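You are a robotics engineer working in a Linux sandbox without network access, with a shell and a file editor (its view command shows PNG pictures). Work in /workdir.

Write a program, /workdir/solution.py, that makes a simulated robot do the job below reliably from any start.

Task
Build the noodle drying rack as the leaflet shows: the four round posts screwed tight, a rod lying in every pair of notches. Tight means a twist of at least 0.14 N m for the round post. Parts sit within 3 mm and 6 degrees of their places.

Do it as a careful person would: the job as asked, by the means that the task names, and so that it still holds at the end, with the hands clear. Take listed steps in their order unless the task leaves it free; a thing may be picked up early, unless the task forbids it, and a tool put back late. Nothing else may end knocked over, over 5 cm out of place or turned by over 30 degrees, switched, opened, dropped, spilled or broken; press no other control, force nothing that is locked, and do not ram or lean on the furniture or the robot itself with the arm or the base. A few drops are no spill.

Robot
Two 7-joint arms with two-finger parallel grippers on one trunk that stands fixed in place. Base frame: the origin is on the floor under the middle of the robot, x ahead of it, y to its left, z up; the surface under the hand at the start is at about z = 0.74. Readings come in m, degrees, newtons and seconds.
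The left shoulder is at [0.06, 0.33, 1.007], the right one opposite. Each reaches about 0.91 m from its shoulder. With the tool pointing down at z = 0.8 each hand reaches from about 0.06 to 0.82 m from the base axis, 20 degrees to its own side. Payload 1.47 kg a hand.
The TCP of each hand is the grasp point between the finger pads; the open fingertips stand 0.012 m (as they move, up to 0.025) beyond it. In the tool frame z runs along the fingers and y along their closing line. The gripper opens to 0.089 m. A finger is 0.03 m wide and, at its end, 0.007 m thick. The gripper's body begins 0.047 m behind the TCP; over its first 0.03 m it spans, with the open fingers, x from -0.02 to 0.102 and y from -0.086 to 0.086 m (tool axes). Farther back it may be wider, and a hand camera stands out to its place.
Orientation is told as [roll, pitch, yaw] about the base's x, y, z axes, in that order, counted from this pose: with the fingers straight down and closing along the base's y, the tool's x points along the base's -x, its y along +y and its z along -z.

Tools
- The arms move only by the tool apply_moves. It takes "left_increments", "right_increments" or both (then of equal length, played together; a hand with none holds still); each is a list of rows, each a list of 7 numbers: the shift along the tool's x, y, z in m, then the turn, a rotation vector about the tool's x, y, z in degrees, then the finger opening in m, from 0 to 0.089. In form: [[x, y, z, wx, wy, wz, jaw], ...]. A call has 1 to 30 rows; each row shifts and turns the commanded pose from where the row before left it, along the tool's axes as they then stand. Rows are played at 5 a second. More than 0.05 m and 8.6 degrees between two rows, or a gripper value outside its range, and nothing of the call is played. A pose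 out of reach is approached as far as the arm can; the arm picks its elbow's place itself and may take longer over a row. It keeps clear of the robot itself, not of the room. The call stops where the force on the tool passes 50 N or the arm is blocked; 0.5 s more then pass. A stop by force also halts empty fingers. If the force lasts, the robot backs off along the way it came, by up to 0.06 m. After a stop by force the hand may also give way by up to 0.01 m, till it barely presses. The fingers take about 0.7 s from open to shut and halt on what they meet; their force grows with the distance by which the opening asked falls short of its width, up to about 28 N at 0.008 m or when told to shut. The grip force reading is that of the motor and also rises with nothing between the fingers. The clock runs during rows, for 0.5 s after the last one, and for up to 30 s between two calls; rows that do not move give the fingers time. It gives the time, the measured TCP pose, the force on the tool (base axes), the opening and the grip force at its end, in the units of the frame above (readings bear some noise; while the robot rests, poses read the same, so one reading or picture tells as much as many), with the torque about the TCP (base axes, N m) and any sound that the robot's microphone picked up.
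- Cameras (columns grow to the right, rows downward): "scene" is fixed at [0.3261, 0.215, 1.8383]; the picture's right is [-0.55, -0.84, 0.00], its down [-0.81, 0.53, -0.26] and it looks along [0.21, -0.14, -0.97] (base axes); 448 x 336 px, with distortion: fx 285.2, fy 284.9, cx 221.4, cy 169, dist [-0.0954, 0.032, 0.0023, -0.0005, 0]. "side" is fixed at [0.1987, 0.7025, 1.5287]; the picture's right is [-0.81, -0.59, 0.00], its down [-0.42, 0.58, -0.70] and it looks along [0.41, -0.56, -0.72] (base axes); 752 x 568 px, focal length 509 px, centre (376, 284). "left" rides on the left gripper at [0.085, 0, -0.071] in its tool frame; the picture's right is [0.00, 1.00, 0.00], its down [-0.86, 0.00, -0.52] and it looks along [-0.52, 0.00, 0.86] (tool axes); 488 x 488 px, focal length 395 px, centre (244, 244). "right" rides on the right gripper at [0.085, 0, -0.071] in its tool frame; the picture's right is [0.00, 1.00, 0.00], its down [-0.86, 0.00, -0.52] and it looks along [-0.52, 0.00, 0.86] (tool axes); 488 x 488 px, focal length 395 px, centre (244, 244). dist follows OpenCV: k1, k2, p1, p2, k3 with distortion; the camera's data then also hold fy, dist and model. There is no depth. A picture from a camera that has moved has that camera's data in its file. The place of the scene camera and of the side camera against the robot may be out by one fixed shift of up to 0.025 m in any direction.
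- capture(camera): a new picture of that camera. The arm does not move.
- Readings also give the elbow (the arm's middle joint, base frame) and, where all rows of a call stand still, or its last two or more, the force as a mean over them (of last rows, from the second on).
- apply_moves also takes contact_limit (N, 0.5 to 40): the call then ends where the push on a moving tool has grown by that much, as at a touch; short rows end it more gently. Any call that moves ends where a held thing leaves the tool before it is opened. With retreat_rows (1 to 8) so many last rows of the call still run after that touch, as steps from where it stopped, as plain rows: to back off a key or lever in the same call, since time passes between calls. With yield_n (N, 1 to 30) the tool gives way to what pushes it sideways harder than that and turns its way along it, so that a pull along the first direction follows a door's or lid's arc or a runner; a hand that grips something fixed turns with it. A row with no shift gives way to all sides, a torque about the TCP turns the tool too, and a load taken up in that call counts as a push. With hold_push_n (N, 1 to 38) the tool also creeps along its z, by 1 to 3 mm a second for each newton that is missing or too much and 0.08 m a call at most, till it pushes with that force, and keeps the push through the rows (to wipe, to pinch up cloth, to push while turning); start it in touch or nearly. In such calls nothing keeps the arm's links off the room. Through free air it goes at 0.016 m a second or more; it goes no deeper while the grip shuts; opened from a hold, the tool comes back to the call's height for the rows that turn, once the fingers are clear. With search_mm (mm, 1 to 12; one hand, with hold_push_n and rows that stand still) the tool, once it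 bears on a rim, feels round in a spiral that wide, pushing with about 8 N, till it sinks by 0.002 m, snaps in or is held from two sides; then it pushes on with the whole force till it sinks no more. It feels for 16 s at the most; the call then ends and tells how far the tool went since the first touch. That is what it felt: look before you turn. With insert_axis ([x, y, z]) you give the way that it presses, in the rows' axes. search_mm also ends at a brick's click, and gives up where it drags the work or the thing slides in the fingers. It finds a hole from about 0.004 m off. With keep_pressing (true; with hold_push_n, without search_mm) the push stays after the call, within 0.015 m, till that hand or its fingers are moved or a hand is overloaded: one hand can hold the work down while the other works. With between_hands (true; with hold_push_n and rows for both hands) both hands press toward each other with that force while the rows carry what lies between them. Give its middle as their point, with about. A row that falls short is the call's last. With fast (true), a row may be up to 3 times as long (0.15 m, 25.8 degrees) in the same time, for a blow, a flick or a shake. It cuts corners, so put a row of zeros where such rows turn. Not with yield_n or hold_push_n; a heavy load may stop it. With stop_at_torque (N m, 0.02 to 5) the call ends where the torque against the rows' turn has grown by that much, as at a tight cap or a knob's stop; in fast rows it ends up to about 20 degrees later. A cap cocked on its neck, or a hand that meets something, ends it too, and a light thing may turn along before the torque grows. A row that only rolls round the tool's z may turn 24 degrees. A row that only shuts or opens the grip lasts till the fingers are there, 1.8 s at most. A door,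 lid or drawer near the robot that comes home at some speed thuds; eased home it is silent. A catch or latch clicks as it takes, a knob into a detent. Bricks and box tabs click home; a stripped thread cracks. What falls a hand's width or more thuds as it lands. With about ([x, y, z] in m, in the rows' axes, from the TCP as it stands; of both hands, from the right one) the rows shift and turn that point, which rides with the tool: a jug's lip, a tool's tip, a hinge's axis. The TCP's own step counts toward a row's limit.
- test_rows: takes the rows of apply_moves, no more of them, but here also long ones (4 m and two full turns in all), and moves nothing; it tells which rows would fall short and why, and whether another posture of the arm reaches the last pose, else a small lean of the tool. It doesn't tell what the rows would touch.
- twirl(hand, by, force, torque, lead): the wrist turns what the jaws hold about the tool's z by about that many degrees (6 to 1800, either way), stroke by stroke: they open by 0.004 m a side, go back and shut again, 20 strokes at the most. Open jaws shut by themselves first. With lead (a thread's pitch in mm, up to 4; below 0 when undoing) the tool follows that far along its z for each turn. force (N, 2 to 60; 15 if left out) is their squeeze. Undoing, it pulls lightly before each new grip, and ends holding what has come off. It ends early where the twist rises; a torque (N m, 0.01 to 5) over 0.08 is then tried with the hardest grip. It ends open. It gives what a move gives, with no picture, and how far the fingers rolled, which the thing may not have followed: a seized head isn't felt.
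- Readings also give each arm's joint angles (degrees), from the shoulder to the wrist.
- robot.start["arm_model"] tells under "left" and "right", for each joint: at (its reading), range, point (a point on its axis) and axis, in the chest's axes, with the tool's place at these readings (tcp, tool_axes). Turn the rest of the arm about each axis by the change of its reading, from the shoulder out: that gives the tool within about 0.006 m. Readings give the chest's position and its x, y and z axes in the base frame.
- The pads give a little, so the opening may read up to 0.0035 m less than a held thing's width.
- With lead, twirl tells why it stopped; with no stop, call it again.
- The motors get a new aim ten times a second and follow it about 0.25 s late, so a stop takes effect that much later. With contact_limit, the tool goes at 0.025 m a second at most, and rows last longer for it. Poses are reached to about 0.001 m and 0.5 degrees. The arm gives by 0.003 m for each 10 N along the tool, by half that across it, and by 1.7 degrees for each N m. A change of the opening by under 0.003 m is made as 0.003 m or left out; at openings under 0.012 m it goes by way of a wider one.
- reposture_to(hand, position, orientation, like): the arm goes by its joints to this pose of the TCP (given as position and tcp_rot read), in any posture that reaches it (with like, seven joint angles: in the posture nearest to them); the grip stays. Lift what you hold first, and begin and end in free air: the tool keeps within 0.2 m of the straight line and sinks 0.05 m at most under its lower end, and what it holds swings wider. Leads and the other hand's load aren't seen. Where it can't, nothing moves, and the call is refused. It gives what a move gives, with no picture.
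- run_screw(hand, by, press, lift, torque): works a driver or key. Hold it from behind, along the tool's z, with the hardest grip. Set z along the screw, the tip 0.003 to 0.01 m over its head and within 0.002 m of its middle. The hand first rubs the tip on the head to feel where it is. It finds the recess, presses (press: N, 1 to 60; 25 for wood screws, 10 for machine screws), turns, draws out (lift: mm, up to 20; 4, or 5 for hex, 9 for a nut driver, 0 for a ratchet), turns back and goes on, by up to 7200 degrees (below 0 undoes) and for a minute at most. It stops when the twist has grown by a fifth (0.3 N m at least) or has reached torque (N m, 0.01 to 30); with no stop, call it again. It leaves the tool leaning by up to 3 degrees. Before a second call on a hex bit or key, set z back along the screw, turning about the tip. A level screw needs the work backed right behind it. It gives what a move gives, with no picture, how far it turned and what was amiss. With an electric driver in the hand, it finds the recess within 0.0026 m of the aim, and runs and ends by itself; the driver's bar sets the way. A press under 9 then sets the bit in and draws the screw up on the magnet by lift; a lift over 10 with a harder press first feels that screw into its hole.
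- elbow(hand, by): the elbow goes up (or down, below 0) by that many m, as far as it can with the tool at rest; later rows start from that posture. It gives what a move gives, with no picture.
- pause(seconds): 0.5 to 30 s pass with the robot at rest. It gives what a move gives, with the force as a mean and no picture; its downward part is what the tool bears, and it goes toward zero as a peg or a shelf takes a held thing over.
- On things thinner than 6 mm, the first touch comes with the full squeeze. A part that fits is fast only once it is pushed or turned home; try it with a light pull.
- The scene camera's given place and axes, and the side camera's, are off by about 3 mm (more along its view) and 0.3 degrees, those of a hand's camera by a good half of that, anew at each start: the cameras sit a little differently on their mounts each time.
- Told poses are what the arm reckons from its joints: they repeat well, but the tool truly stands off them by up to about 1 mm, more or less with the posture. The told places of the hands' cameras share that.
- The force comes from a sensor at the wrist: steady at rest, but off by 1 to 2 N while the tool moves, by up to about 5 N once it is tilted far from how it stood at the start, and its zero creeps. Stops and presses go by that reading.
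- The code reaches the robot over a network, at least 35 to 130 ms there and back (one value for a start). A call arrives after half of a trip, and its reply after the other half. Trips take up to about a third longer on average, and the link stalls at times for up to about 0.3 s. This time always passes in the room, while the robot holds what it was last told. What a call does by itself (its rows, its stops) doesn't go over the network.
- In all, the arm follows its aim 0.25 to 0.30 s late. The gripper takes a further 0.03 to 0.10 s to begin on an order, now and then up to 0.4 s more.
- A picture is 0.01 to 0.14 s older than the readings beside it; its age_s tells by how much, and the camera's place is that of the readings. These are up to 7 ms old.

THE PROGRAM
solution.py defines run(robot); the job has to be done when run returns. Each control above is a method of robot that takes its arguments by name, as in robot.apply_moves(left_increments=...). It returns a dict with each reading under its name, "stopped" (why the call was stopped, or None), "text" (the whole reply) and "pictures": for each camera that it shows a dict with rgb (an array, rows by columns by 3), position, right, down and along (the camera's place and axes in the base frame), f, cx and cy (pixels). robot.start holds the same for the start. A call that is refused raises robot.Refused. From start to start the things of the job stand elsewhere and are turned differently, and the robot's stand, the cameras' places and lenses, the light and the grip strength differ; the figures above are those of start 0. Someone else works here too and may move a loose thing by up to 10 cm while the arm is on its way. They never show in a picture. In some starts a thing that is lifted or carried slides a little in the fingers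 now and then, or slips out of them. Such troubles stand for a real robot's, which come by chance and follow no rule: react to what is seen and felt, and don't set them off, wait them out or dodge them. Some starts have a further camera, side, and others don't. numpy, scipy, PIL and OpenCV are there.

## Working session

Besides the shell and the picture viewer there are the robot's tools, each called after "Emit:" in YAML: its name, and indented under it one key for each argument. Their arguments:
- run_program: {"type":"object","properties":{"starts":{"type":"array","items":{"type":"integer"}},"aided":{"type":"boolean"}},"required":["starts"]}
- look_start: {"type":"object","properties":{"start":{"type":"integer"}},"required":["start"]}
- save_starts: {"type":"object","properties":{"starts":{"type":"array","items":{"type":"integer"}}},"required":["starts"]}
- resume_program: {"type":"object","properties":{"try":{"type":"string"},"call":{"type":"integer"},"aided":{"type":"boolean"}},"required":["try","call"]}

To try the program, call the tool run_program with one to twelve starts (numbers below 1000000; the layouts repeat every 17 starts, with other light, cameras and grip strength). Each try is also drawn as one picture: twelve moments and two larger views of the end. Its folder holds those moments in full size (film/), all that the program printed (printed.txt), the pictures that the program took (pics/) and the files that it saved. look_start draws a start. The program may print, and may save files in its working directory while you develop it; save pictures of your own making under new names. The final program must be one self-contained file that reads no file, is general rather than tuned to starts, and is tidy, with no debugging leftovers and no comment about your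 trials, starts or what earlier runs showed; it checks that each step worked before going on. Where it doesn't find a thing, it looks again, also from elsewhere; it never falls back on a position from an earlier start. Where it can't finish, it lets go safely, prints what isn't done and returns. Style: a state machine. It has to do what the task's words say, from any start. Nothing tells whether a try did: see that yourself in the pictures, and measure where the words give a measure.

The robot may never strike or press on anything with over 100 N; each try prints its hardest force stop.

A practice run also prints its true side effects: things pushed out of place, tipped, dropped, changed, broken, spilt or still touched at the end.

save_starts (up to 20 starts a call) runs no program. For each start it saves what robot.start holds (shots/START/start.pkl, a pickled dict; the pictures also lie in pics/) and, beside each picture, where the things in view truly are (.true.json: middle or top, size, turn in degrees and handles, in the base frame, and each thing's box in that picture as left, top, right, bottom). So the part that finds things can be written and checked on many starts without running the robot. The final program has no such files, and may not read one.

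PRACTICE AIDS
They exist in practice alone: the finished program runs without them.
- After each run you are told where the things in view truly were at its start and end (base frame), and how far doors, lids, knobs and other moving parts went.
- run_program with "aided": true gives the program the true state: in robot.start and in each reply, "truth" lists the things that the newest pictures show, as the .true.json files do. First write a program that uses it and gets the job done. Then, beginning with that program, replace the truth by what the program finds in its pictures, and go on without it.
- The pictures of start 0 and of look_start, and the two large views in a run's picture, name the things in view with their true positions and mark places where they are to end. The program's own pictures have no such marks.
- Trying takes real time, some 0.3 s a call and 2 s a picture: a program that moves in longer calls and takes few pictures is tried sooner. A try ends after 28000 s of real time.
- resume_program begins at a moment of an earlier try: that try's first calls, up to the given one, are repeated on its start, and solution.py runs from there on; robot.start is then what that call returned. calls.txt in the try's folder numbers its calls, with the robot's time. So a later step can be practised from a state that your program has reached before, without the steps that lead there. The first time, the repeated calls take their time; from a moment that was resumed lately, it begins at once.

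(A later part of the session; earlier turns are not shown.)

```bash
cd /workdir && cat src/f_plan.py
```

```text
# ---------------------------------------------------------------- planning

PAD = 0.011             # how far the fingertips reach past the line along which they hold a part
SHALLOW_PAD = -0.0035   # the same for a part that is only tipped or swept
NARROW = 0.0065         # the least by which the fingers open wider than a part
LIFT = 0.035            # the straight way up that frees a part from what holds it
TIPPING = 55.0
STROKE_STEP = 8
TILTS = (0, 8, -8, 15, -15, 22, -22, 30, -30, 38, -38, 46, -46)

# How a part is held: its width, the opening to approach with, places along it to hold it by (best first), further ones
# for laying it aside, the steps in which the fingers can go round it, and the turns that leave it looking the same.
Handling = namedtuple("Handling", "width opening holds spare_holds roll_step symmetries")
Plan = namedtuple("Plan", "arm part grip opening goal cost")


def symmetries(roll_step, flips):
    return np.array([pose(rotation=turn(X, flip) @ turn(Z, roll)) for flip in flips for roll in range(0, 360, roll_step)])


def on_axis(*heights, x=0.0):
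    return [(x, 0.0, z) for z in heights]


POST_HOLDS = on_axis(POST - 0.016, POST - 0.028, POST - 0.042)
HANDLING = {
    SQUARE_POST: Handling(0.022, 0.037, POST_HOLDS, on_axis(0.035, 0.016), 90, symmetries(90, [0])),
    ROUND_POST: Handling(0.022, 0.037, POST_HOLDS, on_axis(0.035, 0.016), 15, symmetries(15, [0])),
    RAIL: Handling(0.022, 0.035, on_axis(0, 0.034, -0.034, x=0.0125), on_axis(0.06, -0.06, 0.085, -0.085, x=0.0125),
                   90, symmetries(360, [0, 180])),
    ROD: Handling(0.012, 0.021, on_axis(0, 0.025, -0.025, 0.05, -0.05, 0.075, -0.075), on_axis(0.1, -0.1, 0.125, -0.125),
                  15, symmetries(15, [0, 180]))}


def grasps(scene, part, pad=PAD, anywhere=False):
    """Tool poses that hold the part with the fingertips clear of the ground, and a cost for each."""
    handling = HANDLING[part.shape]
    first_roll = heading(part.pose[2, :2]) + 90.0 if handling.roll_step < 90 else 0.0
    tools, costs = [], []
    for roll in range(0, 360, handling.roll_step):
        closing = part.pose[:3, :3] @ toward(first_roll + roll)
        if abs(closing[2]) > (0.3 if handling.roll_step < 90 else 0.72):
            continue
        for tilt, (rank, hold) in itertools.product(TILTS, enumerate(handling.holds + anywhere * handling.spare_holds)):
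            along = turn(closing, tilt) @ unit(closing * closing[2] - Z)
            tool = pose(carried(part.pose, hold) - (finger_tip(0.0) - pad) * along,
                        np.column_stack([np.cross(closing, along), closing, along]))
            back = max(0.002 - scene.headroom(tool, handling.opening), 0.0) / max(-along[2], 0.1)
            slant = abs(along @ part.pose[:3, 2])
            if (pad - back) * np.sqrt(max(1 - slant ** 2, 0.0)) + 0.015 * slant > min(pad - 0.001, 0.004) and back < 0.015:
                tools.append(shifted(tool, -back * along))
                costs.append(0.3 * rank + 30.0 * back)
    return np.reshape(tools, (-1, 4, 4)), np.array(costs)


def strain(arm, tools):
    return np.maximum(arm.effort(tools), arm.effort(shifted(tools, LIFT * Z)))


def access(scene, arm, tool, opening, obstacles):
    """The clearance of a hand that comes straight down to `tool`."""
    return min(scene.clearance(arm, shifted(tool, height * Z), opening, obstacles) for height in (0.0, 0.02, 0.05))


def released(tool, shape):
    """The pose that lets go of a part without the lower finger sinking."""
    handling = HANDLING[shape]
    return shifted(tool, abs(tool[2, 1]) * (handling.opening - handling.width) / 2 * Z)


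def plans(scene, arms, parts, goals, **manner):
    """Ways to bring one of `parts` to one of the poses `goals`, roomy and easy ones first."""
    tables, totals = [], []
    for part in parts:
        tools, costs = grasps(scene, part, **manner)
        apart = max(outside_base(scene.base.pose, part.balls()[:, :3]).min(), 0.0)      # the rack soon shuts in near parts
        for order, arm in enumerate(arms):
            cost = costs + strain(arm, tools) + scene.misgiving(tools) + 0.3 * order + 1.5 * apart + 25.0 * min(apart, 0.12)
            picks = tools[np.isfinite(cost)]
            places = goals @ (inverse(part.pose) @ picks)[:, None]
            total = cost[np.isfinite(cost), None] + strain(arm, places) + scene.misgiving(places)
            tables += [(arm, part, picks, places, *index) for index in np.argwhere(np.isfinite(total))]
            totals += total[np.isfinite(total)].tolist()
    obstacles = {part: scene.obstacles(part) for part in parts}

    @functools.lru_cache(maxsize=None)
    def room_to_pick(arm, part, tool):
        """The room round the hand and the opening that gives it; between close neighbours the fingers open less."""
        tool, handling, ways = np.frombuffer(tool).reshape(4, 4), HANDLING[part.shape], []
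        for opening in (handling.opening, handling.width + NARROW):
            ways.append((min(access(scene, arm, tool, opening, obstacles[part]), (opening - handling.width) / 2,
                             hand_gap(hand_boxes(opening)[10:], tool, part.balls())), opening))
            if not -0.005 < ways[0][0] < 0.003:
                break
        return max(ways)

    order, tight = np.argsort(totals), []
    for index in order:
        arm, part, picks, places, pick, place = tables[index]
        room, opening = room_to_pick(arm, part, picks[pick].tobytes())
        if room > 0.0005:
            letting_go = released(places[pick, place], part.shape)
            room = min(room, access(scene, arm, letting_go, HANDLING[part.shape].opening, obstacles[part]))
            plan = Plan(arm, part, inverse(picks[pick]) @ part.pose, opening, goals[place], totals[index])
            if room > 0.003 and opening == HANDLING[part.shape].opening:
                yield plan
            elif room > 0.0005:
                tight.append(plan)
            if tight and totals[index] > tight[0].cost + 2.0:
                yield tight.pop(0)
    yield from tight


def resting_places(scene, part, rotation, near, aloof=False):
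    """Poses of the part, with these axes or turned about the vertical, on bare level ground; nearest first.

    If `aloof`, places far from the base and from other parts come first.
    """
    space, places = scene.open_space(part), []
    spots = Survey.grid[::12, ::12].reshape(-1, 2)
    remote = np.maximum(np.min([length(spots - shoulder[:2]) for shoulder in SHOULDERS.values()], 0) - 0.68, 0.0)
    for angle in range(0, 360, 30):
        axes = turn(Z, angle) @ rotation
        footprint = np.pad(spots, ((0, 0), (0, 1)))[:, None] + part.shape.balls[:, :3] @ axes.T
        room = space[Ground.cells(footprint)].min(1)
        costs = length(spots - near[:2]) + 3.0 * remote - 8.0 * np.minimum(room, 0.075 if aloof else 0.05)
        costs -= aloof * 8.0 * np.minimum(outside_base(scene.base.pose, footprint).min(1), 0.09)
        for spot, cost in zip(spots[room > 0.022], costs[room > 0.022]):
            height = scene.height(np.append(spot, 0.0)) - np.min(part.shape.edges[:, 0] @ axes[2])
            places.append((cost, pose([*spot, height], axes)))
    return [place for _, place in sorted(places, key=lambda entry: entry[0])]


def detours(scene, arms, part, goals=None):
    """Ways to put a part on a bare spot from where it can go to one of `goals`, or else out of the way.

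    A rail that lies on its side is tipped up.
    """
    variants = HANDLING[part.shape].symmetries[::max(1, 90 // HANDLING[part.shape].roll_step // 2)]
    if part.shape is RAIL and rail_roll(part.pose) > 60.0:
        roll = 90.0 * round(rail_roll(part.pose) / 90.0) - TIPPING
        places = resting_places(scene, part, LYING @ turn(Z, roll), part.middle, aloof=goals is None)[:400:2]
        if places:
            yield from plans(scene, arms, [part], (np.array(places)[:, None] @ variants).reshape(-1, 4, 4), pad=SHALLOW_PAD)
        return
    if goals is None:
        places = resting_places(scene, part, np.eye(3) if part.pose[2, 2] > 0.9 else LYING, part.middle, aloof=True)
    else:
        places = resting_places(scene, part, LYING, (part.middle + scene.base.middle) / 2)
    for place in places[:420:7]:
        start, part.pose = part.pose, place
        useful = goals is None or next(plans(scene, arms, [part], goals), None)
        part.pose = start
        if useful:
            yield from itertools.islice(plans(scene, arms, [part], place @ variants, anywhere=True), 2)


def blockers(scene, arms, parts):
    """The loose parts that keep the hand from `parts`, beginning with those in the way of the freest grasp."""
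    ranked = []
    for part, arm in itertools.product(parts, arms):
        neighbours = [other for other in scene.loose if other is not part and overlap(part, other) > -0.12]
        fixed, opening = scene.obstacles(part, *neighbours), HANDLING[part.shape].opening
        tools, costs = grasps(scene, part, anywhere=True)
        costs = costs + strain(arm, tools)
        feasible = np.argsort(costs)[:np.isfinite(costs).sum()]
        for index in feasible[::1 + len(feasible) // 60]:
            if access(scene, arm, tools[index], opening, fixed) > 0.003:
                group = [other for other in neighbours if access(scene, arm, tools[index], opening, other.balls()) < 0.003]
                ranked += [(len(group) + 0.3 * costs[index], other) for other in group]
    return list(dict.fromkeys(other for _, other in sorted(ranked, key=lambda entry: entry[0])))


def nudges(scene, arms, parts):
    """Ways to sweep parts that lie too close to a ledge away from it, between the open fingers."""
    for part in parts:
        for distance in () if len(grasps(scene, part)[0]) else (0.012, -0.012, 0.018, -0.018):
            moved = Part(part.shape, shifted(part.pose, distance * unit(np.cross(Z, part.pose[:3, 2]))))
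            if scene.part_clearance(moved, scene.obstacles(part)) > -0.003 and len(grasps(scene, moved)[0]):
                yield from plans(scene, arms, [part], moved.pose[None], pad=SHALLOW_PAD)


def can_grip(scene, arms, part):
    tools, obstacles = grasps(scene, part, anywhere=True)[0], scene.obstacles(part)
    return any(access(scene, arm, tool, HANDLING[part.shape].opening, obstacles) > 0.003
               for arm in arms for tool in tools[np.isfinite(strain(arm, tools))])


def shoving_tools(scene, part, way):
    """Tool poses with the closed fingertips behind the lying part, low enough to push it the whole `way`."""
    ahead, aside = unit(way), unit(np.cross(Z, way))
    points = carried(part.pose, part.shape.edges[:, 0])
    behind = part.middle + (np.min((points - part.middle) @ ahead) - 0.008) * ahead
    for spin, sideways, forward, offset in itertools.product(range(0, 360, 90), (0, 12, -12, 24, -24, 34, -34),
                                                             (0, 15, 30), (0.0, 0.004, -0.004, 0.008, -0.008)):
        rotation = hand_rotation(heading(ahead) + spin, sideways * aside + forward * ahead)
        tips = behind + offset * aside - np.abs(ahead @ rotation[:, :2]) @ (0.015, 0.007) * ahead
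        tool = pose(tips - finger_tip(0.0) * rotation[:, 2], rotation)
        rise = 0.002 - min(scene.headroom(shifted(tool, share * way), 0.0) for share in np.linspace(0.0, 1.0, 5))
        if rise < 0.004:
            yield shifted(tool, rise * Z), 100.0 * (abs(offset) + rise)


def shoves(scene, arms, parts):
    """Ways to push parts that lie where they cannot be gripped along their length, to where they can."""
    for part in parts:
        if abs(part.pose[2, 2]) > 0.2 or can_grip(scene, arms, part):
            continue
        obstacles, axis, open_ways = scene.obstacles(part), unit(part.pose[:3, 2] * (1, 1, 0)), {-1, 1}
        for distance, sign in itertools.product(np.arange(0.03, 0.3, 0.02), (-1, 1)):
            way = sign * distance * axis
            moved = Part(part.shape, shifted(part.pose, way))
            if moved.middle[0] < scene.ground.edge + 0.05 or scene.part_clearance(moved, obstacles) < -0.005:
                open_ways.discard(sign)
            if sign not in open_ways or not can_grip(scene, arms, moved):
                continue
            open_ways.discard(sign)
            options = [(cost + strain(arm, np.array([tool, shifted(tool, way)])).max() + scene.misgiving(tool), arm, tool)
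                       for tool, cost in shoving_tools(scene, part, way) for arm in arms]
            for cost, arm, tool in sorted(options, key=lambda option: option[0]):
                if np.isfinite(cost) and all(access(scene, arm, shifted(tool, share * way), 0.0, obstacles) > 0.003
                                             for share in np.linspace(0.0, 1.0, 9)):
                    yield Plan(arm, part, inverse(tool) @ part.pose, 0.0, moved.pose, cost)


def come_to_rest(shape, where):
    """Where a part ends up that is let go at this pose: a rail that leans on an edge falls over."""
    if shape is not RAIL:
        return where
    corners = carried(where, RAIL.edges[:, 0])
    fall = rail_roll(where) - 90.0 * np.floor((rail_roll(where) + 10.0) / 90.0)
    return turned(where, corners[corners[:, 2].argmin()], unit(np.cross(where[:3, 0], Z)), fall)


def sag_room(scene, arm, tools, obstacles):
    """The gap that the held part keeps at these tool poses even if it slides and tips."""
    return min(scene.part_clearance(Part(arm.load.shape, tool @ arm.load.pose), obstacles, sagging=True) for tool in tools)


def route(scene, arm, goal, step):
    """Poses from here to `goal`, by the lowest way over the things in between."""
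    start, obstacles = arm.aim, scene.obstacles()
    opening = round(arm.read("width"), 3)
    wanted = min(0.015, *(scene.clearance(arm, end, opening, obstacles, arm.load) - 0.002 for end in (start, goal)))
    heights = np.arange(max(start[2, 3], goal[2, 3]), max(start[2, 3], goal[2, 3], 1.19) + 0.01, 0.025)
    best, least_lack = None, np.inf
    for height in heights if arm.load else (0.0, *heights):
        corners = [shifted(end, (height - end[2, 3]) * Z) for end in (start, goal) if height > end[2, 3] + 0.002]
        poses = arm.path([corner for corner in corners for _ in range(2)] + [goal], step, 7.5)
        poses = [arm.within_reach(tool) for tool in poses[:-1]] + [goal]
        lack = max(wanted - min(scene.clearance(arm, tool, opening, obstacles, arm.load) for tool in poses), 0.0)
        if arm.load:
            level = [tool for tool in poses if tool[2, 3] > height - 0.003]
            lack += 0.1 * max(0.003 - sag_room(scene, arm, level, obstacles), 0.0)
        if lack < least_lack - 0.0005 or lack == 0.0:
            best, least_lack = poses, lack
        if lack == 0.0:
            break
    return best


def lookout(scene, arm, slot, place, other_side):
    """The lowest safe tool pose beside the way down to `place` from which the camera sees past the held part.

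    The part is not held nearer to the table's edge than it has to be.
    """
    ahead, aside = unit(place[:3, :2].T * (1, 1, 0))
    spots = [shifted(place, distance * ahead + side * aside)
             for distance in {ROD: [0.06], RAIL: [0.03]}.get(slot.shape, [0.0, 0.03]) for side in (-0.04, 0.04)]
    risks = np.array([arm.stretch(spot) / 10 + max(scene.ground.edge + 0.13 - spot[0, 3], 0.0) for spot in spots])
    options = itertools.product(slot.entry + np.arange(0.035, 0.22, 0.01), zip(-risks if other_side else risks, spots))
    obstacles, opening = scene.obstacles(), round(arm.read("width"), 3)
    best, best_room = None, -np.inf
    for height, (_, spot) in sorted(options, key=lambda option: option[0] + option[1][0]):
        tools = [arm.within_reach(shifted(tool, height * Z)) for tool in (spot, place)]
        room = min(sag_room(scene, arm, tools, obstacles), *(scene.clearance(arm, tool, opening, obstacles) for tool in tools))
        if room > best_room:
            best, best_room = tools[0], room
        if room > 0.004:
            break
    return best


def strokes(scene, arm, post):
    """The tool poses of the longest easy stroke that screws the standing round post down."""
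    hold, obstacles = carried(post.pose, POST_HOLDS[0]), scene.obstacles(post)
    opening, outward = HANDLING[ROUND_POST].opening, arm.bearing(hold)
    best, best_merit = [], -np.inf
    for lean in TILTS[:1] + TILTS[1::2]:
        rotation = hand_rotation(180.0 + outward, lean * toward(outward))
        middle = pose(hold - (finger_tip(0.0) - PAD) * rotation[:, 2], rotation)

        def usable(tool):
            return np.isfinite(arm.effort(shifted(tool, 0.015 * Z))) and scene.clearance(arm, tool, opening, obstacles) > 0.003

        halves = [list(itertools.takewhile(usable, (turned(middle, hold, Z, way * angle) for angle in range(first, 101, STROKE_STEP))))
                  for way, first in ((1, 0), (-1, STROKE_STEP))]
        stroke = halves[0][::-1] + halves[1] if halves[0] else []
        if len(stroke) > 3 and len(stroke) - 0.45 * lean > best_merit:
            best, best_merit = stroke, len(stroke) - 0.45 * lean
    return best


PUSH_OPENING = 0.07
Push = namedtuple("Push", "arm tools base")


def awkwardness(scene, arms, bases):
    """For each pose of the base, how hard its top places are for the arms that have the parts at hand."""
    total = np.zeros(len(bases))
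    for slot in scene.slots[10:]:
        tools, costs = grasps(scene, Part(slot.shape, scene.base.pose @ slot.place))
        tools = bases[:, None] @ (inverse(scene.base.pose) @ tools[costs < 0.2])
        total += np.minimum(strain(scene.supplier(arms, slot.shape), tools).min(1), 25.0)
    return total


def base_room(scene, base):
    """The margin that the base at this pose keeps from the table's edge, the trays and loose parts."""
    rim = carried(base, BASE.edges[:, 0])
    parts = np.vstack([part.balls() for part in scene.loose] + [[0, 0, 0, 0]])
    return min(rim[:, 0].min() - scene.ground.edge + 0.015, scene.ground.room[Ground.cells(rim)].min() - 0.012,
               np.min(outside_base(base, parts[:, :3]) - parts[:, 3]) - 0.025)


def pushes(scene, arms):
    """Ways to slide the base, with two fingertips on one side, to where the rack is easier to build."""
    base, slides = scene.base.pose, []
    room = min(base_room(scene, base) - 0.001, 0.0)
    for side, slant, distance, spin in itertools.product(range(4), (-18, -9, 0, 9, 18), np.arange(0.02, 0.13, 0.01),
                                                         (-14, -7, 0, 7, 14)):
        depth, width = np.roll(BASE_HALF, side)
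        inward, along = base[:3, :3] @ toward(90 * side), base[:3, :3] @ toward(90 * side + 90)
        # where on that side a push gives this motion, for a plate that rubs evenly all over
        offset = -(0.1 ** 2 * np.radians(spin) / distance + depth * toward(slant)[1]) / toward(slant)[0]
        steps = [turned(shifted(base, share * distance * turn(Z, slant + share * spin / 2) @ inward),
                        base[:3, 3] + share * distance * turn(Z, slant + share * spin / 2) @ inward, Z, share * spin)
                 for share in np.linspace(0.0, 1.0, 5)]
        if abs(offset) < width - 0.055 and all(base_room(scene, step) > room for step in steps[:0:-1]):
            slides.append((base[:3, 3] - depth * inward + offset * along, inward, steps, 10 * distance + 0.03 * abs(spin)))
    costs = awkwardness(scene, arms, np.array([slide[2][-1] for slide in slides] + [base]))
    costs[:-1] += [slide[3] + 5.0 for slide in slides]
    obstacles = scene.obstacles()
    for index in itertools.takewhile(lambda index: index < len(slides), np.argsort(costs)):
        contact, inward, steps, _ = slides[index]
        for lean, arm, flip in itertools.product((0, 10, 18, 25, 32, 38), arms, (0, 180)):
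            rotation = hand_rotation(heading(inward) + flip, -lean * inward)
            low = max(scene.height(contact - 0.03 * inward), TABLE) + 0.006
            corner = contact - (BASE_TOP - low) * (np.tan(np.radians(lean)) * inward + Z)
            tool = pose(corner - finger_tip(PUSH_OPENING) * rotation[:, 2] - 0.015 * (turn(np.cross(Z, inward), lean) @ inward),
                        rotation)
            tools = [shifted(tool, -0.014 * inward)] + [step @ inverse(base) @ tool for step in steps]
            if np.isfinite(strain(arm, np.array(tools))).all() and access(scene, arm, tools[0], PUSH_OPENING, obstacles) > 0.004 \
                    and all(hand_gap(hand_boxes(PUSH_OPENING), tool, obstacles) > 0.004 for tool in tools):
                yield Push(arm, tools, steps[-1])
                break
```

```bash
cd /workdir && cat src/e_scene.py
```

```text
# ---------------------------------------------------------------- what is where

STOCK = {RAIL: 4, ROD: 8, ROUND_POST: 4, SQUARE_POST: 4}
SURE_FIT, GOOD_FIT, FAIR_FIT = 0.58, 0.45, 0.35
THREAD, PITCH = 0.0042, 0.001       # a round post slides onto its stud up to THREAD above its seat
TOLERANCE = {SQUARE_POST: 0.0027, ROUND_POST: 0.0021, RAIL: 0.0022, ROD: 0.0022}
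MAX_CORRECTIONS = 4


class Slot:
    """A place on the rack; `entry` is how far above it a part first meets what holds it."""

    def __init__(self, step, shape, place, entry, supports=()):
        self.step, self.shape, self.place, self.entry, self.supports = step, shape, place, entry, supports
        self.part, self.tight = None, False
        self.correction = None      # the shift that the part needs although it sits on its supports
        self.attempts, self.corrections = 0, 0

    def fill(self, part):
        self.part, self.tight, self.correction = part, False, None

    def ask_for(self, correction):
        self.correction = correction if self.corrections < MAX_CORRECTIONS else None

    @property
    def done(self):
        return self.part is not None and self.correction is None and (self.tight or self.shape is not ROUND_POST)

    def __str__(self):
        return f"step {self.step}, {self.shape.name} at {np.round(self.place[:3, 3], 3).tolist()} on the base"


def rack_slots():
    """The places of all parts, by the steps of the leaflet (step 1 is the base itself)."""
    slots, holders = [], [[]] * 4
    for step, shape, level in ((2, SQUARE_POST, 0.0), (5, ROUND_POST, POST + RAIL_BODY)):
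        into, onto = (TENON, STUD) if shape is SQUARE_POST else (STUD - RAIL_BODY, PIN)
        posts = [Slot(step, shape, pose((x, y, level)), into, below) for (x, y), below in zip(HOLES, holders)]
        rails = [Slot(step + 1, RAIL, pose((pair[0].place[0, 3], 0.0, level + POST), turn(Z, 90) @ LYING), onto, pair)
                 for pair in (posts[:2], posts[2:])]
        rods = [Slot(step + 2, ROD, pose((0.0, y, level + POST + RAIL_BODY + ROD_RADIUS), LYING), 0.009, rails)
                for y in NOTCHES]
        slots, holders = slots + posts + rails + rods, [[post] for post in posts]
    return slots


class Ground:
    """Heights of the table, the trays and other things, taken from their colours."""

    def __init__(self, views, base, parts):
        parts = [part for part in parts if lowest(part) > (TABLE + TRAY) / 2]
        colour = Survey(views, parts).colours((TABLE + TRAY) / 2)
        wooden = np.logical_or(*material(colour)).astype(np.uint8)
        edge = int(np.median(np.argmax(cv2.erode(wooden, np.ones((9, 1))), 0))) - 4
        self.edge = Survey.grid[max(edge, 0), 0, 0]
        on_base = outside_base(base.pose, np.dstack([Survey.grid, wooden])) < 0.006
        other = ((wooden == 0) & ~on_base & (Survey.grid[..., 0] > self.edge + 0.004)).astype(np.uint8)
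        other = cv2.morphologyEx(other, cv2.MORPH_CLOSE, np.ones((3, 3)))
        bulky = cv2.morphologyEx(other, cv2.MORPH_OPEN, np.ones((21, 21)))
        labels, trays = cv2.connectedComponents(bulky)[1], np.zeros_like(other)
        under_parts = [labels[self.cells(part.middle)] for part in parts]
        for label in {label for label in under_parts if label and under_parts.count(label) > 2}:
            corners = cv2.boxPoints(cv2.minAreaRect(cv2.findNonZero((labels == label).astype(np.uint8))))
            cv2.fillConvexPoly(trays, np.rint(corners).astype(np.int32), 1)
        elsewhere = 1 - cv2.dilate(trays, np.ones((9, 9)))
        things = cv2.dilate(bulky * elsewhere, np.ones((31, 31))) * other * elsewhere
        things = cv2.morphologyEx(things, cv2.MORPH_CLOSE, np.ones((61, 61)))       # closed over wood-coloured print
        depth = cv2.distanceTransform(things, cv2.DIST_L2, 3) * CELL
        self.heights = np.where(trays, TRAY, TABLE + things * np.minimum(0.02 + 1.5 * depth, 0.2)).astype(np.float32)
        self.room = cv2.distanceTransform((self.heights < TABLE + 0.001).astype(np.uint8), cv2.DIST_L2, 3) * CELL
        self.heights = cv2.dilate(self.heights, np.ones((3, 3)))

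    @staticmethod
    def cells(points):
        index = np.rint((np.asarray(points)[..., :2] - Survey.grid[0, 0]) / CELL).astype(int)
        return tuple(np.moveaxis(np.clip(index, 0, np.array(Survey.grid.shape[:2]) - 1), -1, 0))


def rail_roll(rail):
    return angle_between(rail[:3, 0], Z)


def outside_base(base, points):
    """How far points lie outside the outline of the base at pose `base`."""
    return np.max(np.abs(carried(inverse(base), points)[..., :2]) - BASE_HALF, -1)


class Scene:
    """The base, the parts on it and the loose ones, kept up to date from pictures."""

    def __init__(self):
        self.base, self.ground = None, None
        self.slots, self.loose = rack_slots(), []
        self.holders = np.zeros((0, 4))      # cups, pegs and cradles on the trays, as balls
        self.mirages = []                    # matches that a closer look did not bear out
        self.snags = []                      # tool poses at which a move was stopped

    def rack(self):
        return [self.base] + [slot.part for slot in self.slots if slot.part]

    def others(self, *parts):
        return [part for part in self.rack() + self.loose if part not in parts]

    def missing(self, shape):
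        return STOCK[shape] - sum(part.shape is shape for part in self.others())

    def supplier(self, arms, shape):
        """The arm that has the loose parts of this shape at hand."""
        stock = [part.middle for part in self.loose if part.shape is shape] or [self.base.middle]
        return min(arms, key=lambda arm: length(arm.shoulder - np.mean(stock, 0)))

    def height(self, points):
        on_base = outside_base(self.base.pose, points) < 0.003
        return np.maximum(self.ground.heights[Ground.cells(points)], BASE_TOP * on_base)

    def forget(self, part):
        self.loose = [other for other in self.loose if other is not part]
        for slot in self.slots:
            if slot.part is part:
                slot.fill(None)

    def obstacles(self, *but):
        return np.vstack([self.holders] + [part.balls() for part in self.others(self.base, *but)])

    def open_space(self, *but):
        """For every cell of the ground, how far around it is level and bare."""
        heights = self.height(np.dstack([Survey.grid, self.ground.heights])).astype(np.float32)
        bare = (cv2.morphologyEx(heights, cv2.MORPH_GRADIENT, np.ones((3, 3))) < 0.002) & (heights < BASE_TOP + 0.001)
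        bare &= Survey.grid[..., 0] > self.ground.edge
        bare[Ground.cells(self.obstacles(*but))] = False
        return cv2.distanceTransform(bare.astype(np.uint8), cv2.DIST_L2, 3) * CELL

    def headroom(self, tool, opening):
        """How far the hand stays above the ground."""
        corners = carried(tool, hand_corners(opening))
        return np.min(corners[:, 2] - self.height(corners))

    def clearance(self, arm, tool, opening, obstacles, load=None):
        """The smallest gap between the arm, with what it holds, and everything else; the ground may come closer."""
        gap = min(hand_gap(hand_boxes(opening), tool, obstacles), arm.forearm_gap(tool, obstacles),
                  self.headroom(tool, opening) + 0.003)
        return min(gap, self.part_clearance(Part(load.shape, tool @ load.pose), obstacles)) if load else gap

    def part_clearance(self, part, obstacles, sagging=False):
        """The smallest gap around a held part; if `sagging`, also when it slides down and tips in the fingers."""
        balls = part.balls()[::2]
        sag = sagging * (0.014 + 0.5 * length(balls[:, :2] - part.middle[:2]))
        offsets = balls[:, None, :3] - obstacles[:, :3]
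        offsets[..., 2] -= np.clip(offsets[..., 2], 0.0, sag[:, None])
        gaps = length(offsets) - balls[:, 3:] - obstacles[:, 3]
        return min(gaps.min(initial=1.0), np.min(balls[:, 2] - balls[:, 3] - sag - self.height(balls[:, :3])))

    def misgiving(self, tools):
        """A cost for tool poses like those at which a move was stopped."""
        return sum(3.0 * (length((tools - snag)[..., :2, 3]) < 0.02) * (likeness(tools, snag) > 2.95) for snag in self.snags)

    def target(self, slot):
        """Where the slot's part belongs, going by the parts that carry it."""
        place = self.base.pose @ slot.place
        supports = [support.part for support in slot.supports if support.part]
        if not supports:
            return place
        if slot.shape is ROD:
            points = [min(carried(rail.pose, [(RAIL_BODY, 0, notch) for notch in NOTCHES]),
                          key=lambda point: length(point - place[:3, 3])) for rail in supports]
        else:
            points = [carried(post.pose, (0, 0, POST + 0.02)) for post in supports]
        shift = (np.mean(points, 0) - place[:3, 3]) * (1, 1, 0)
        if slot.shape is ROD:
            shift -= place[:3, 2] * (shift @ place[:3, 2])
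        if len(points) == 2:
            place = turned(place, place[:3, 3], Z, wrapped(heading(points[1] - points[0]) - heading(place[:3, 2]), 180))
        return shifted(place, shift)

    def offset(self, slot, part):
        return part.middle - Part(slot.shape, self.base.pose @ slot.place).middle

    def misplacement(self, slot, part):
        """How far the part is from the slot's place; infinite unless it sits on the slot's supports."""
        offset, axis = self.offset(slot, part), (self.base.pose @ slot.place)[:3, 2]
        if slot.shape in STANDING:      # a post cannot sink below its seat
            seated = offset[2] < 0.004 + THREAD * (slot.shape is ROUND_POST)
        else:                           # both ends have to be in line with their notches or pins
            reach, play, rise = (0.125, 0.0055, 0.007) if slot.shape is ROD else (0.085, 0.009, 0.004)
            aside = np.abs(np.array([offset, reach * part.pose[:3, 2]]) @ np.cross(Z, axis)).sum()
            seated = aside < play and abs(offset[2]) < rise and (slot.shape is ROD or rail_roll(part.pose) < 5.0)
        level = abs(wrapped(angle_between(part.pose[:3, 2], axis), 180)) < 5.0
        return length(offset[:2]) if seated and level and length(offset[:2]) < 0.011 else np.inf

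    def way_home(self, slot):
        """The level shift that brings the slot's part to its place; a rod can only go lengthwise."""
        way, axis = -self.offset(slot, slot.part) * (1, 1, 0), (self.base.pose @ slot.place)[:3, 2]
        return axis * (way @ axis) if slot.shape is ROD else way

    def measure(self, part, views, shift, spin):
        """Where a resting part is in a close look, if it is near where it was thought to be; else None."""
        spread, others = [shift, shift, 0.0007, 0.4, 0.4, spin], self.others(part)
        found = fit([part], views, others, pose(part.middle), spread)
        result = Part(part.shape, found.motion @ part.pose)
        if found.score < FAIR_FIT or not has_its_colour(result, found.score, views, others):
            return None
        for step in (-0.034, -0.017, 0.017, 0.034) if part.shape is RAIL else ():      # its teeth repeat
            rival = Part(RAIL, result.pose @ pose(step * Z))
            if fit([rival], views, others, pose(rival.middle), spread).score > found.score + 0.04:
                return None
        return result.pose

    def locate(self, part, views, shift, tilt, least=GOOD_FIT):
        """Fits a part's pose, searching on where the match is a poor one; returns the score, or 0 if not found."""
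        roll = 0.0 if part.shape in (ROUND_POST, ROD) else tilt
        vaguest = [0.002, 0.002, 0.0005, 0, 0, 12.0] if part.shape is SQUARE_POST else [0.0005, 0.0005, 0.008, 0, 0, 0]
        best, views = Fit(np.eye(4), 0.0, 0, None), from_one_camera(part, views)
        for stage, spread in enumerate(([shift] * 3 + [tilt, tilt, roll], vaguest,
                                        [1.5 * shift] * 3 + [3 * tilt, 3 * tilt, 6 * roll], [0.001] * 3 + [1.0, 1.0, roll])):
            if stage == 0 or stage == 1 and part.shape is ROD or 0.2 < best.score < 0.66:
                trial = Part(part.shape, best.motion @ part.pose)
                found = fit([trial], views, self.others(part), pose(trial.middle, trial.pose[:3, :3]), spread)
                if found.score > best.score and found.seen > 30:
                    best = found._replace(motion=found.motion @ best.motion)
        moved = Part(part.shape, best.motion @ part.pose)
        if best.score < least or lowest(moved) < TABLE - 0.004:
            return 0.0
        if not has_its_colour(moved, best.score, views, self.others(part)):
            return 0.0
        part.pose = moved.pose
        return best.score

    def sight_rack(self, views, focus, shift=0.002, spin=0.7, within=np.inf):
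        """The motion from where the rack is believed to stand to where these views show it; None if they do not."""
        found = fit(self.rack(), views, self.loose, pose(focus), [shift, shift, 0.0005, 0.0, 0.0, spin], within)
        return found.motion if found.score > FAIR_FIT else None

    def refit_rack(self, views, shift=0.002, spin=0.7):
        """Measures anew where the base stands, with everything on it; tells whether it was seen."""
        motion = self.sight_rack(views, self.base.middle, shift, spin)
        if motion is not None:
            self.move_rack(shifted(motion, (BASE_TOP - (motion @ self.base.pose)[2, 3]) * Z))
        return motion is not None

    def move_rack(self, motion):
        riders = [part for part in self.loose if outside_base(self.base.pose, part.middle) < 0.0]
        for part in self.rack() + riders:
            part.pose = motion @ part.pose

    def find_base(self, views):
        """Looks for the base all over the table; what stands on it goes along."""
        best = Fit(None, FAIR_FIT, 0, None)
        for guess in Survey(views).candidates(BASE, RESTS[BASE][0], TABLE, 6):
            found = fit([guess], views, [], guess.pose, [0.004, 0.004, 0.0, 0.0, 0.0, 1.5])
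            if found.score > best.score:
                best = found._replace(motion=found.motion @ guess.pose)
        if best.motion is None:
            return False
        self.base = self.base or Part(BASE, best.motion)
        flip = pose(rotation=turn(Z, 180 * (best.motion[:3, 0] @ self.base.pose[:3, 0] < 0)))
        self.move_rack(best.motion @ flip @ inverse(self.base.pose))
        return True

    def is_borne(self, part):
        """Whether the part rests low down, on the base or on other parts, and reaches into nothing."""
        balls, contact = part.balls(), max(overlap(part, other) for other in self.others(part))
        outside = outside_base(self.base.pose, balls[:, :3])
        if np.any((outside < -0.004) & (balls[:, 2] < BASE_TOP - 0.008 * (part.shape is SQUARE_POST))):
            return False
        if contact > 0.005 or self.ground and np.mean(self.ground.heights[Ground.cells(balls)] > TRAY + 0.005) > 0.2:
            return False
        return lowest(part) < (BASE_TOP + 0.006 if outside.min() < 0.0 else TRAY + 0.016) or contact > -0.005

    def find_loose(self, views, shape, floors, rests, tries):
        """Matches for the missing parts of one shape, each with its score."""
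        survey, matches = Survey(views, self.others(self.base)), []
        area = self.ground is None or self.ground.heights < TRAY + 0.005
        for floor, rest in itertools.product(floors, rests):
            for guess in survey.candidates(shape, rest, floor, tries * (1 + self.missing(shape)), area):
                contact = max(overlap(guess, other) for other in self.others())
                if floor <= BASE_TOP or contact > -0.008:
                    score = self.locate(guess, views, 0.003, 1.5)
                    doubts = sum(length(guess.middle - mirage.middle) < 0.008 for mirage in self.mirages)
                    if score and self.is_borne(guess):
                        matches.append((score - 0.1 * doubts, guess))
        return matches

    def admit(self, matches, least):
        """Takes the best matches for real parts, as long as some are missing and there is room for them."""
        for score, part in sorted(matches, key=lambda match: -match[0]):
            vacant = part not in self.loose and all(overlap(part, other) < 0.005 for other in self.others())
            if score > least and self.missing(part.shape) > 0 and vacant:
                self.loose.append(part)

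    def take_stock(self, views):
        """Keeps the loose parts that are still in place and looks for the others, in likely places first."""
        self.loose = [part for part in self.loose if self.locate(part, views, 0.002, 1.0, FAIR_FIT + 0.04)]
        for slot in self.slots:         # a part may have dropped right into its place
            supported = all(support.part for support in slot.supports)
            if not slot.part and supported and self.missing(slot.shape) > 0 and not self.occupants(slot):
                part = Part(slot.shape, self.target(slot))
                if self.locate(part, views, 0.0015, 0.7, GOOD_FIT + 0.05) and np.isfinite(self.misplacement(slot, part)):
                    slot.fill(part)
        on_rack = sorted({BASE_TOP + slot.place[2, 3] + 0.022 for slot in self.slots if slot.part and slot.shape is RAIL})
        stages = (([TRAY - 0.001], lambda shape: RESTS[shape][:1], 3),
                  ([TRAY - 0.004, BASE_TOP] + on_rack, RESTS.get, 3),
                  ([TRAY - 0.003, BASE_TOP], leaning_rests, 1))
        matches = []
        for (floors, rests, tries), shape in itertools.product(stages, STOCK):
            if self.missing(shape) > 0:
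                matches += self.find_loose(views, shape, floors, rests(shape), tries)
                self.admit(matches, SURE_FIT)
        self.admit(matches, GOOD_FIT)

    def covered(self, slot):
        """Whether other parts of the rack rest on the slot's part or hide it."""
        return any(slot in other.supports or other.shape is slot.shape is ROD and other.step > slot.step
                   for other in self.slots if other.part)

    def review(self, views):
        """Measures the topmost parts of the rack and notes which of them are gone, unseated or shifted."""
        for slot in reversed(self.slots):
            if not slot.part or self.covered(slot):
                continue
            part, slot.correction = slot.part, None
            if not self.locate(part, views, 0.0015, 0.7, FAIR_FIT):
                print(f"{slot}: not seen there")
                slot.fill(None)
                continue
            error = self.misplacement(slot, part)
            if np.isinf(error):
                if not slot.tight:
                    print(f"{slot}: not seated")
                    slot.fill(None)
                    self.loose.append(part)
            elif slot.shape is ROD:     # its height is hard to see, and it follows the frames when they are set right
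                part.pose = shifted(self.target(slot), -self.way_home(slot))
                settled = all(other.correction is None for other in self.slots if other.shape is not ROD)
                if error > TOLERANCE[ROD] and length(self.way_home(slot)) > 0.001 and settled:
                    slot.ask_for(self.way_home(slot))
            elif error > TOLERANCE[slot.shape]:
                slot.ask_for(self.way_home(slot))
            elif slot.shape in STANDING:
                part.pose = shifted(self.base.pose @ slot.place, THREAD * (slot.shape is ROUND_POST and not slot.tight) * Z)

    def occupants(self, slot):
        """The loose parts that lie where the slot's part belongs."""
        return [part for part in self.loose if overlap(part, Part(slot.shape, self.target(slot))) > -0.002]

    def note_holders(self):
        """Remembers the cups, pegs and cradles that the parts rest in at the start."""
        for part in self.loose:
            if part.shape in (SQUARE_POST, ROUND_POST) and part.pose[2, 2] > 0.98:
                radius = 0.013 if part.shape is SQUARE_POST else 0.005
                self.holders = np.vstack([self.holders, [*part.pose[:2, 3], TRAY + 0.004, radius]])
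            elif part.shape is ROD and part.pose[2, 3] > TRAY + 0.011:
                cradles = carried(part.pose, [(0, 0, -0.11), (0, 0, 0.11)]) - 0.008 * Z
                self.holders = np.vstack([self.holders, np.column_stack([cradles, (0.011, 0.011)])])
```

```bash
cd /workdir && cat src/a_head.py src/b_parts.py
```

```text
"""Builds the noodle drying rack with two arms and their hand cameras.

The job is a state machine (see Builder).  Parts are found and measured by fitting
edge models to the pictures; each one is picked, carried, set in place by feel and
then checked by eye.  Lengths are in metres, angles in degrees, poses are 4 x 4 matrices.
"""
import contextlib
import enum
import functools
import itertools
from collections import namedtuple

import cv2
import numpy as np
from scipy.spatial.transform import Rotation


# ---------------------------------------------------------------- geometry

X, Y, Z = np.eye(3)
FINGERS_DOWN = np.diag([-1.0, 1.0, -1.0])


def turn(axis, degrees=1.0):
    """Rotation matrix about `axis`, by its length times `degrees`."""
    return cv2.Rodrigues(np.radians(np.asarray(axis, float) * degrees))[0]


def pose(position=(0, 0, 0), rotation=None):
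    result = np.eye(4)
    result[:3, 3] = position
    if rotation is not None:
        result[:3, :3] = rotation
    return result


def inverse(a):
    return pose(-a[:3, :3].T @ a[:3, 3], a[:3, :3].T)


def shifted(a, by):
    result = a.copy()
    result[..., :3, 3] += by
    return result


def turned(a, centre, axis, degrees):
    """Pose `a` turned about a line through `centre`."""
    return pose(centre, turn(axis, degrees)) @ shifted(a, -np.asarray(centre))


def carried(a, points):
    """Points given in frame `a`, expressed in that frame's parent."""
    return np.asarray(points, float) @ a[:3, :3].T + a[:3, 3]


def rotation_vector(rotation):
    return Rotation.from_matrix(rotation).as_rotvec(degrees=True)


def length(v):
    return np.linalg.norm(v, axis=-1)


def unit(v):
    return v / np.maximum(length(v), 1e-12)[..., None]


def wrapped(angle, period=360.0):
    return (angle + period / 2) % period - period / 2


def heading(v):
    return np.degrees(np.arctan2(v[..., 1], v[..., 0]))


def toward(angle):
    return np.array([np.cos(np.radians(angle)), np.sin(np.radians(angle)), 0.0])


def angle_between(a, b):
    return np.degrees(np.arccos(np.clip(unit(a) @ unit(b), -1.0, 1.0)))


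def likeness(poses, to):
    """How much the axes of the poses are like those of `to`: 3 where they are the same."""
    return np.sum(np.asarray(poses)[..., :3, :3] * to[:3, :3], (-2, -1))


def nearest(poses, to):
    return np.argmax(likeness(poses, to))


def hand_rotation(yaw, lean=(0.0, 0.0)):
    """Tool axes for fingers turned by `yaw` and leaning by the horizontal vector `lean`."""
    return turn([lean[1], -lean[0], 0.0]) @ turn(Z, yaw) @ FINGERS_DOWN


def yaw_of(tool):
    """The yaw that `hand_rotation` takes, for one tool pose or a stack of them."""
    across, fingers = tool[..., :3, 0], tool[..., :3, 2]
    return heading(-across - (fingers - Z) * across[..., 2:] / (1.0001 - fingers[..., 2:]))


def lean_of(tool):
    """The lean that `hand_rotation` takes, for one tool pose or a stack of them."""
    return unit(tool[..., :2, 2]) * angle_between(tool[..., :3, 2], -Z)[..., None]


# ---------------------------------------------------------------- the parts

TABLE, TRAY, BASE_TOP = 0.740, 0.748, 0.766
BASE_HALF = np.array([0.150, 0.110])
HOLES = [(x, y) for x in (-0.125, 0.125) for y in (-0.085, 0.085)]
NOTCHES = (-0.051, -0.017, 0.017, 0.051)
POST, RAIL_BODY, ROD_RADIUS = 0.095, 0.016, 0.006
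TENON, STUD, PIN = 0.014, 0.028, 0.024
POST_HALF = 0.01087     # as a post with its eased edges shows in a picture


class Shape:
    """A body made of convex solids, with points along its edges and a chain of balls for clearance."""

    def __init__(self, name):
        self.name = name
        self.solids, self.flanks = [], []
        self.edges, self.balls = np.zeros((0, 4, 3)), np.zeros((0, 4))

    def edge(self, a, b, face, other_face, spacing=0.004):
        count = max(1, round(length(b - a) / spacing))
        samples = [[a + (b - a) * (k + 0.5) / count, unit(b - a), face, other_face] for k in range(count)]
        self.edges = np.concatenate([self.edges, samples])

    def prism(self, profile, half_width, middle=0.0, glued=False):
        """A convex (x, z) polygon drawn out along y; if glued, its first side lies on another solid."""
        corners = np.array([[x, middle, z] for x, z in profile])
        normals = unit(np.cross(np.roll(corners, -1, 0) - corners, Y))
        normals *= np.sign(np.sum(normals * (corners - corners.mean(0)), 1))[:, None]
        for k, (a, b) in enumerate(zip(corners, np.roll(corners, -1, 0))):
            self.edge(a - half_width * Y, a + half_width * Y, normals[k], normals[k - 1])
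            for side in (-1, 1) if k or not glued else ():
                self.edge(a + side * half_width * Y, b + side * half_width * Y, normals[k], side * Y)
        offsets = np.append(np.sum(normals * corners, 1), [half_width + middle, half_width - middle])
        self.solids.append((np.vstack([normals, Y, -Y]), offsets))
        return self

    def box(self, x, y, z):
        profile = [(x[0], z[0]), (x[1], z[0]), (x[1], z[1]), (x[0], z[1])]
        return self.prism(profile, abs(y[1] - y[0]) / 2, (y[0] + y[1]) / 2)

    def ring(self, centre, axis, radius, sides, slopes=(90.0, 90.0)):
        """A round edge between two faces whose normals rise toward `axis` by these angles."""
        across = turn(axis, 180.0 / sides) @ np.roll(axis, 1)
        for k in range(sides):
            out = turn(axis, 360.0 * (k + 0.5) / sides) @ across
            along = np.cross(axis, out) * radius * np.tan(np.pi / sides)
            middle = np.asarray(centre) + radius * out
            faces = [toward(slope)[0] * out + toward(slope)[1] * axis for slope in slopes]
            self.edge(middle - along, middle + along, *faces, spacing=0.003)
        return self

    def lathe(self, *profile):
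        """A convex solid turned about z, from (radius, height) points in rising order."""
        profile = np.array(profile)
        slopes = [-90.0, *(heading(np.diff(profile, axis=0)) - 90.0), 90.0]
        normals, offsets = [-Z, Z], [-profile[0, 1], profile[-1, 1]]
        for (radius, height), below, above in zip(profile, slopes, slopes[1:]):
            self.ring(height * Z, Z, radius, 16 if radius > 0.005 else 6, (below, above))
        for low, high, slope in zip(profile, profile[1:], slopes[1:]):
            out, up, _ = toward(slope)
            normals += [out * toward(angle) + up * Z for angle in range(0, 360, 30)]
            offsets += [0.965 * low[0] * out + low[1] * up] * 12
            count = max(1, round(length(high - low) / 0.004))
            self.flanks += [(*(low + (high - low) * (k + 0.5) / count), out, up) for k in range(count)]
        self.solids.append((np.array(normals), np.array(offsets)))
        return self

    def chain(self, radius, low, high, x=0.0, y=0.0):
        heights = np.linspace(low, high, 1 + int(np.ceil((high - low) / 0.008)))
        self.balls = np.vstack([self.balls, [[x, y, z, radius] for z in heights]])
        return self

    def outline(self, eye):
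        """Points and directions of the edges that face an eye at `eye`."""
        sight = unit(eye - self.edges[:, 0])
        facing = np.einsum("nk,nfk->nf", sight, self.edges[:, 2:]).max(1) > 0.03
        points, directions = [self.edges[facing, 0]], [self.edges[facing, 1]]
        radius, height, out, up = np.reshape(self.flanks, (-1, 4, 1)).transpose(1, 0, 2)
        cosine = (radius * out + (height - eye[2]) * up) / (out * length(eye[:2]) + 1e-9)
        grazed = np.abs(cosine[:, 0]) < 1.0
        for side in (-1, 1):
            ahead = toward(heading(eye))
            rim = cosine * ahead + side * np.sqrt(np.maximum(1 - cosine ** 2, 0.0)) * np.cross(Z, ahead)
            points.append((radius * rim + height * Z)[grazed])
            directions.append((out * Z - up * rim)[grazed])
        return np.concatenate(points), np.concatenate(directions)

    def hides(self, eye, points, margin):
        """Which points lie behind the body, grown by `margin`, as seen from `eye`."""
        hidden = np.zeros(len(points), bool)
        for normals, offsets in self.solids:
            rate = (points - eye) @ normals.T
            crossing = (offsets + margin - normals @ eye) / np.where(rate == 0, 1e-12, rate)
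            enters = np.where(rate < 0, crossing, 0.0).max(1)
            leaves = np.where(rate >= 0, crossing, 1.0).min(1)
            hidden |= enters < np.minimum(leaves, 1.0)
        return hidden


def base_shape():
    """Origin in the middle of the top face, x along the long side."""
    shape = Shape("base").box((-BASE_HALF[0], BASE_HALF[0]), (-BASE_HALF[1], BASE_HALF[1]), (TABLE - BASE_TOP, 0.0))
    for x, y in HOLES:
        shape.ring((x, y, 0.0), Z, 0.00735, 4)
    for x, y in itertools.product((-0.1, 0.0, 0.1), (-0.06, 0.0, 0.06)):
        shape.chain(0.013, -0.013, -0.013, x, y)
    return shape


def square_post_shape():
    """Origin in the middle of the shoulder, z toward the stud."""
    shape = Shape("square post").box((-POST_HALF, POST_HALF), (-POST_HALF, POST_HALF), (0.0, POST))
    shape.box((-0.007, 0.007), (-0.007, 0.007), (-TENON, 0.0)).lathe((0.003, POST), (0.003, POST + STUD - 0.001))
    return shape.chain(0.007, -0.007, 0.0).chain(0.012, 0.011, POST - 0.011).chain(0.003, POST, POST + STUD - 0.003)


def round_post_shape():
    """Origin in the middle of the threaded end, z toward the pin."""
    shape = Shape("round post").lathe((POST_HALF, 0.001), (POST_HALF, POST - 0.001))
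    shape.lathe((0.003, POST), (0.003, POST + PIN - 0.001))
    return shape.chain(0.011, 0.010, POST - 0.010).chain(0.003, POST, POST + PIN - 0.003)


def rail_shape():
    """Origin in the middle of the underside, x toward the teeth, z along the rail."""
    shape = Shape("rail").box((0.0, RAIL_BODY), (-0.011, 0.011), (-0.102, 0.102))
    tooth = [(0.016, 0.007), (0.016, 0.012), (0.025, 0.012), (0.025, 0.009), (0.023, 0.007)]
    for notch, side in itertools.product(NOTCHES, (-1, 1)):
        shape.prism([(x, notch + side * z) for x, z in tooth], 0.011, glued=True)
    for z in (-0.085, 0.085):
        shape.ring((RAIL_BODY, 0, z), X, 0.0041, 10).ring((0, 0, z), -X, 0.0041, 10)
    for y in (-0.003, 0.003):
        shape.chain(0.008, -0.094, 0.094, 0.008, y).chain(0.008, -0.056, 0.056, 0.017, y)
    return shape


def rod_shape():
    """Origin in the middle, z along the rod."""
    head = [(ROD_RADIUS, 0.1418), (0.0085, 0.144), (0.0085, 0.1515), (0.005, 0.155)]
    shape = Shape("rod").lathe((ROD_RADIUS, -0.1418), (ROD_RADIUS, 0.1418)).chain(ROD_RADIUS, -0.140, 0.140)
    shape.lathe(*head).lathe(*[(radius, -height) for radius, height in reversed(head)])
    return shape.chain(0.0085, -0.148, -0.148).chain(0.0085, 0.148, 0.148)


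BASE, SQUARE_POST, ROUND_POST, RAIL, ROD = (
    base_shape(), square_post_shape(), round_post_shape(), rail_shape(), rod_shape())


class Part:
    """A thing of some shape and where it is believed to be."""

    def __init__(self, shape, where):
        self.shape, self.pose = shape, where

    @property
    def middle(self):
        return carried(self.pose, self.shape.balls[:, :3].mean(0))

    def balls(self):
        return np.column_stack([carried(self.pose, self.shape.balls[:, :3]), self.shape.balls[:, 3]])


def finger_tip(opening):
    """How far the fingertips stand beyond the tool point."""
    return np.interp(opening, (0.03, 0.05, 0.07, 0.089), (0.025, 0.023, 0.019, 0.012))


@functools.lru_cache(maxsize=64)
def hand_boxes(opening):
    """The hand as boxes (x, y and z ranges) in the tool frame: fingers first, then links, palm, camera, wrist."""
    inner, tip = opening / 2, finger_tip(opening)
    knuckle = np.interp(opening, (0.0, 0.089), (0.054, 0.086))
    finger = [((-0.015, 0.015), (inner, inner + 0.007), (tip - 0.010, tip)),
              ((-0.015, 0.015), (inner, inner + 0.012), (tip - 0.040, tip - 0.010)),
              ((-0.015, 0.015), (inner + 0.002, inner + 0.020), (-0.047, tip - 0.040)),
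              ((-0.010, 0.010), (inner + 0.012, (inner + 0.020 + knuckle) / 2), (-0.060, tip - 0.050)),
              ((-0.008, 0.008), (inner + 0.012, knuckle), (-0.080, tip - 0.060))]
    boxes = [(x, sorted(side * np.array(y)), z) for x, y, z in finger for side in (-1, 1)]
    return np.array(boxes + [((-0.028, 0.028), (-0.053, 0.053), (-0.080, -0.046)),
                             ((-0.056, 0.040), (-0.053, 0.053), (-0.180, -0.077)),
                             ((0.040, 0.104), (-0.018, 0.018), (-0.120, -0.056)),
                             ((-0.065, 0.065), (-0.065, 0.065), (-0.300, -0.180))])


@functools.lru_cache(maxsize=64)
def hand_corners(opening):
    return np.array([corner for box in hand_boxes(opening) for corner in itertools.product(*box)])


def hand_gap(boxes, tool, balls):
    """The smallest gap between some of the hand's boxes and any of the balls."""
    balls = balls[length(balls[:, :3] - carried(tool, (0, 0, -0.1))) < 0.25]
    local = carried(inverse(tool), balls[:, :3])[:, None]
    gaps = length(np.maximum(np.maximum(boxes[..., 0] - local, local - boxes[..., 1]), 0.0)) - balls[:, 3:]
    return gaps.min(initial=1.0)


def fingers(tool, opening):
    """The fingers as a part, for what they hide from the camera."""
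    shape = Shape("fingers")
    for box in hand_boxes(opening)[:10]:
        shape.solids.append((np.vstack([np.eye(3), -np.eye(3)]), np.concatenate([box[:, 1], -box[:, 0]])))
    return Part(shape, tool)
```

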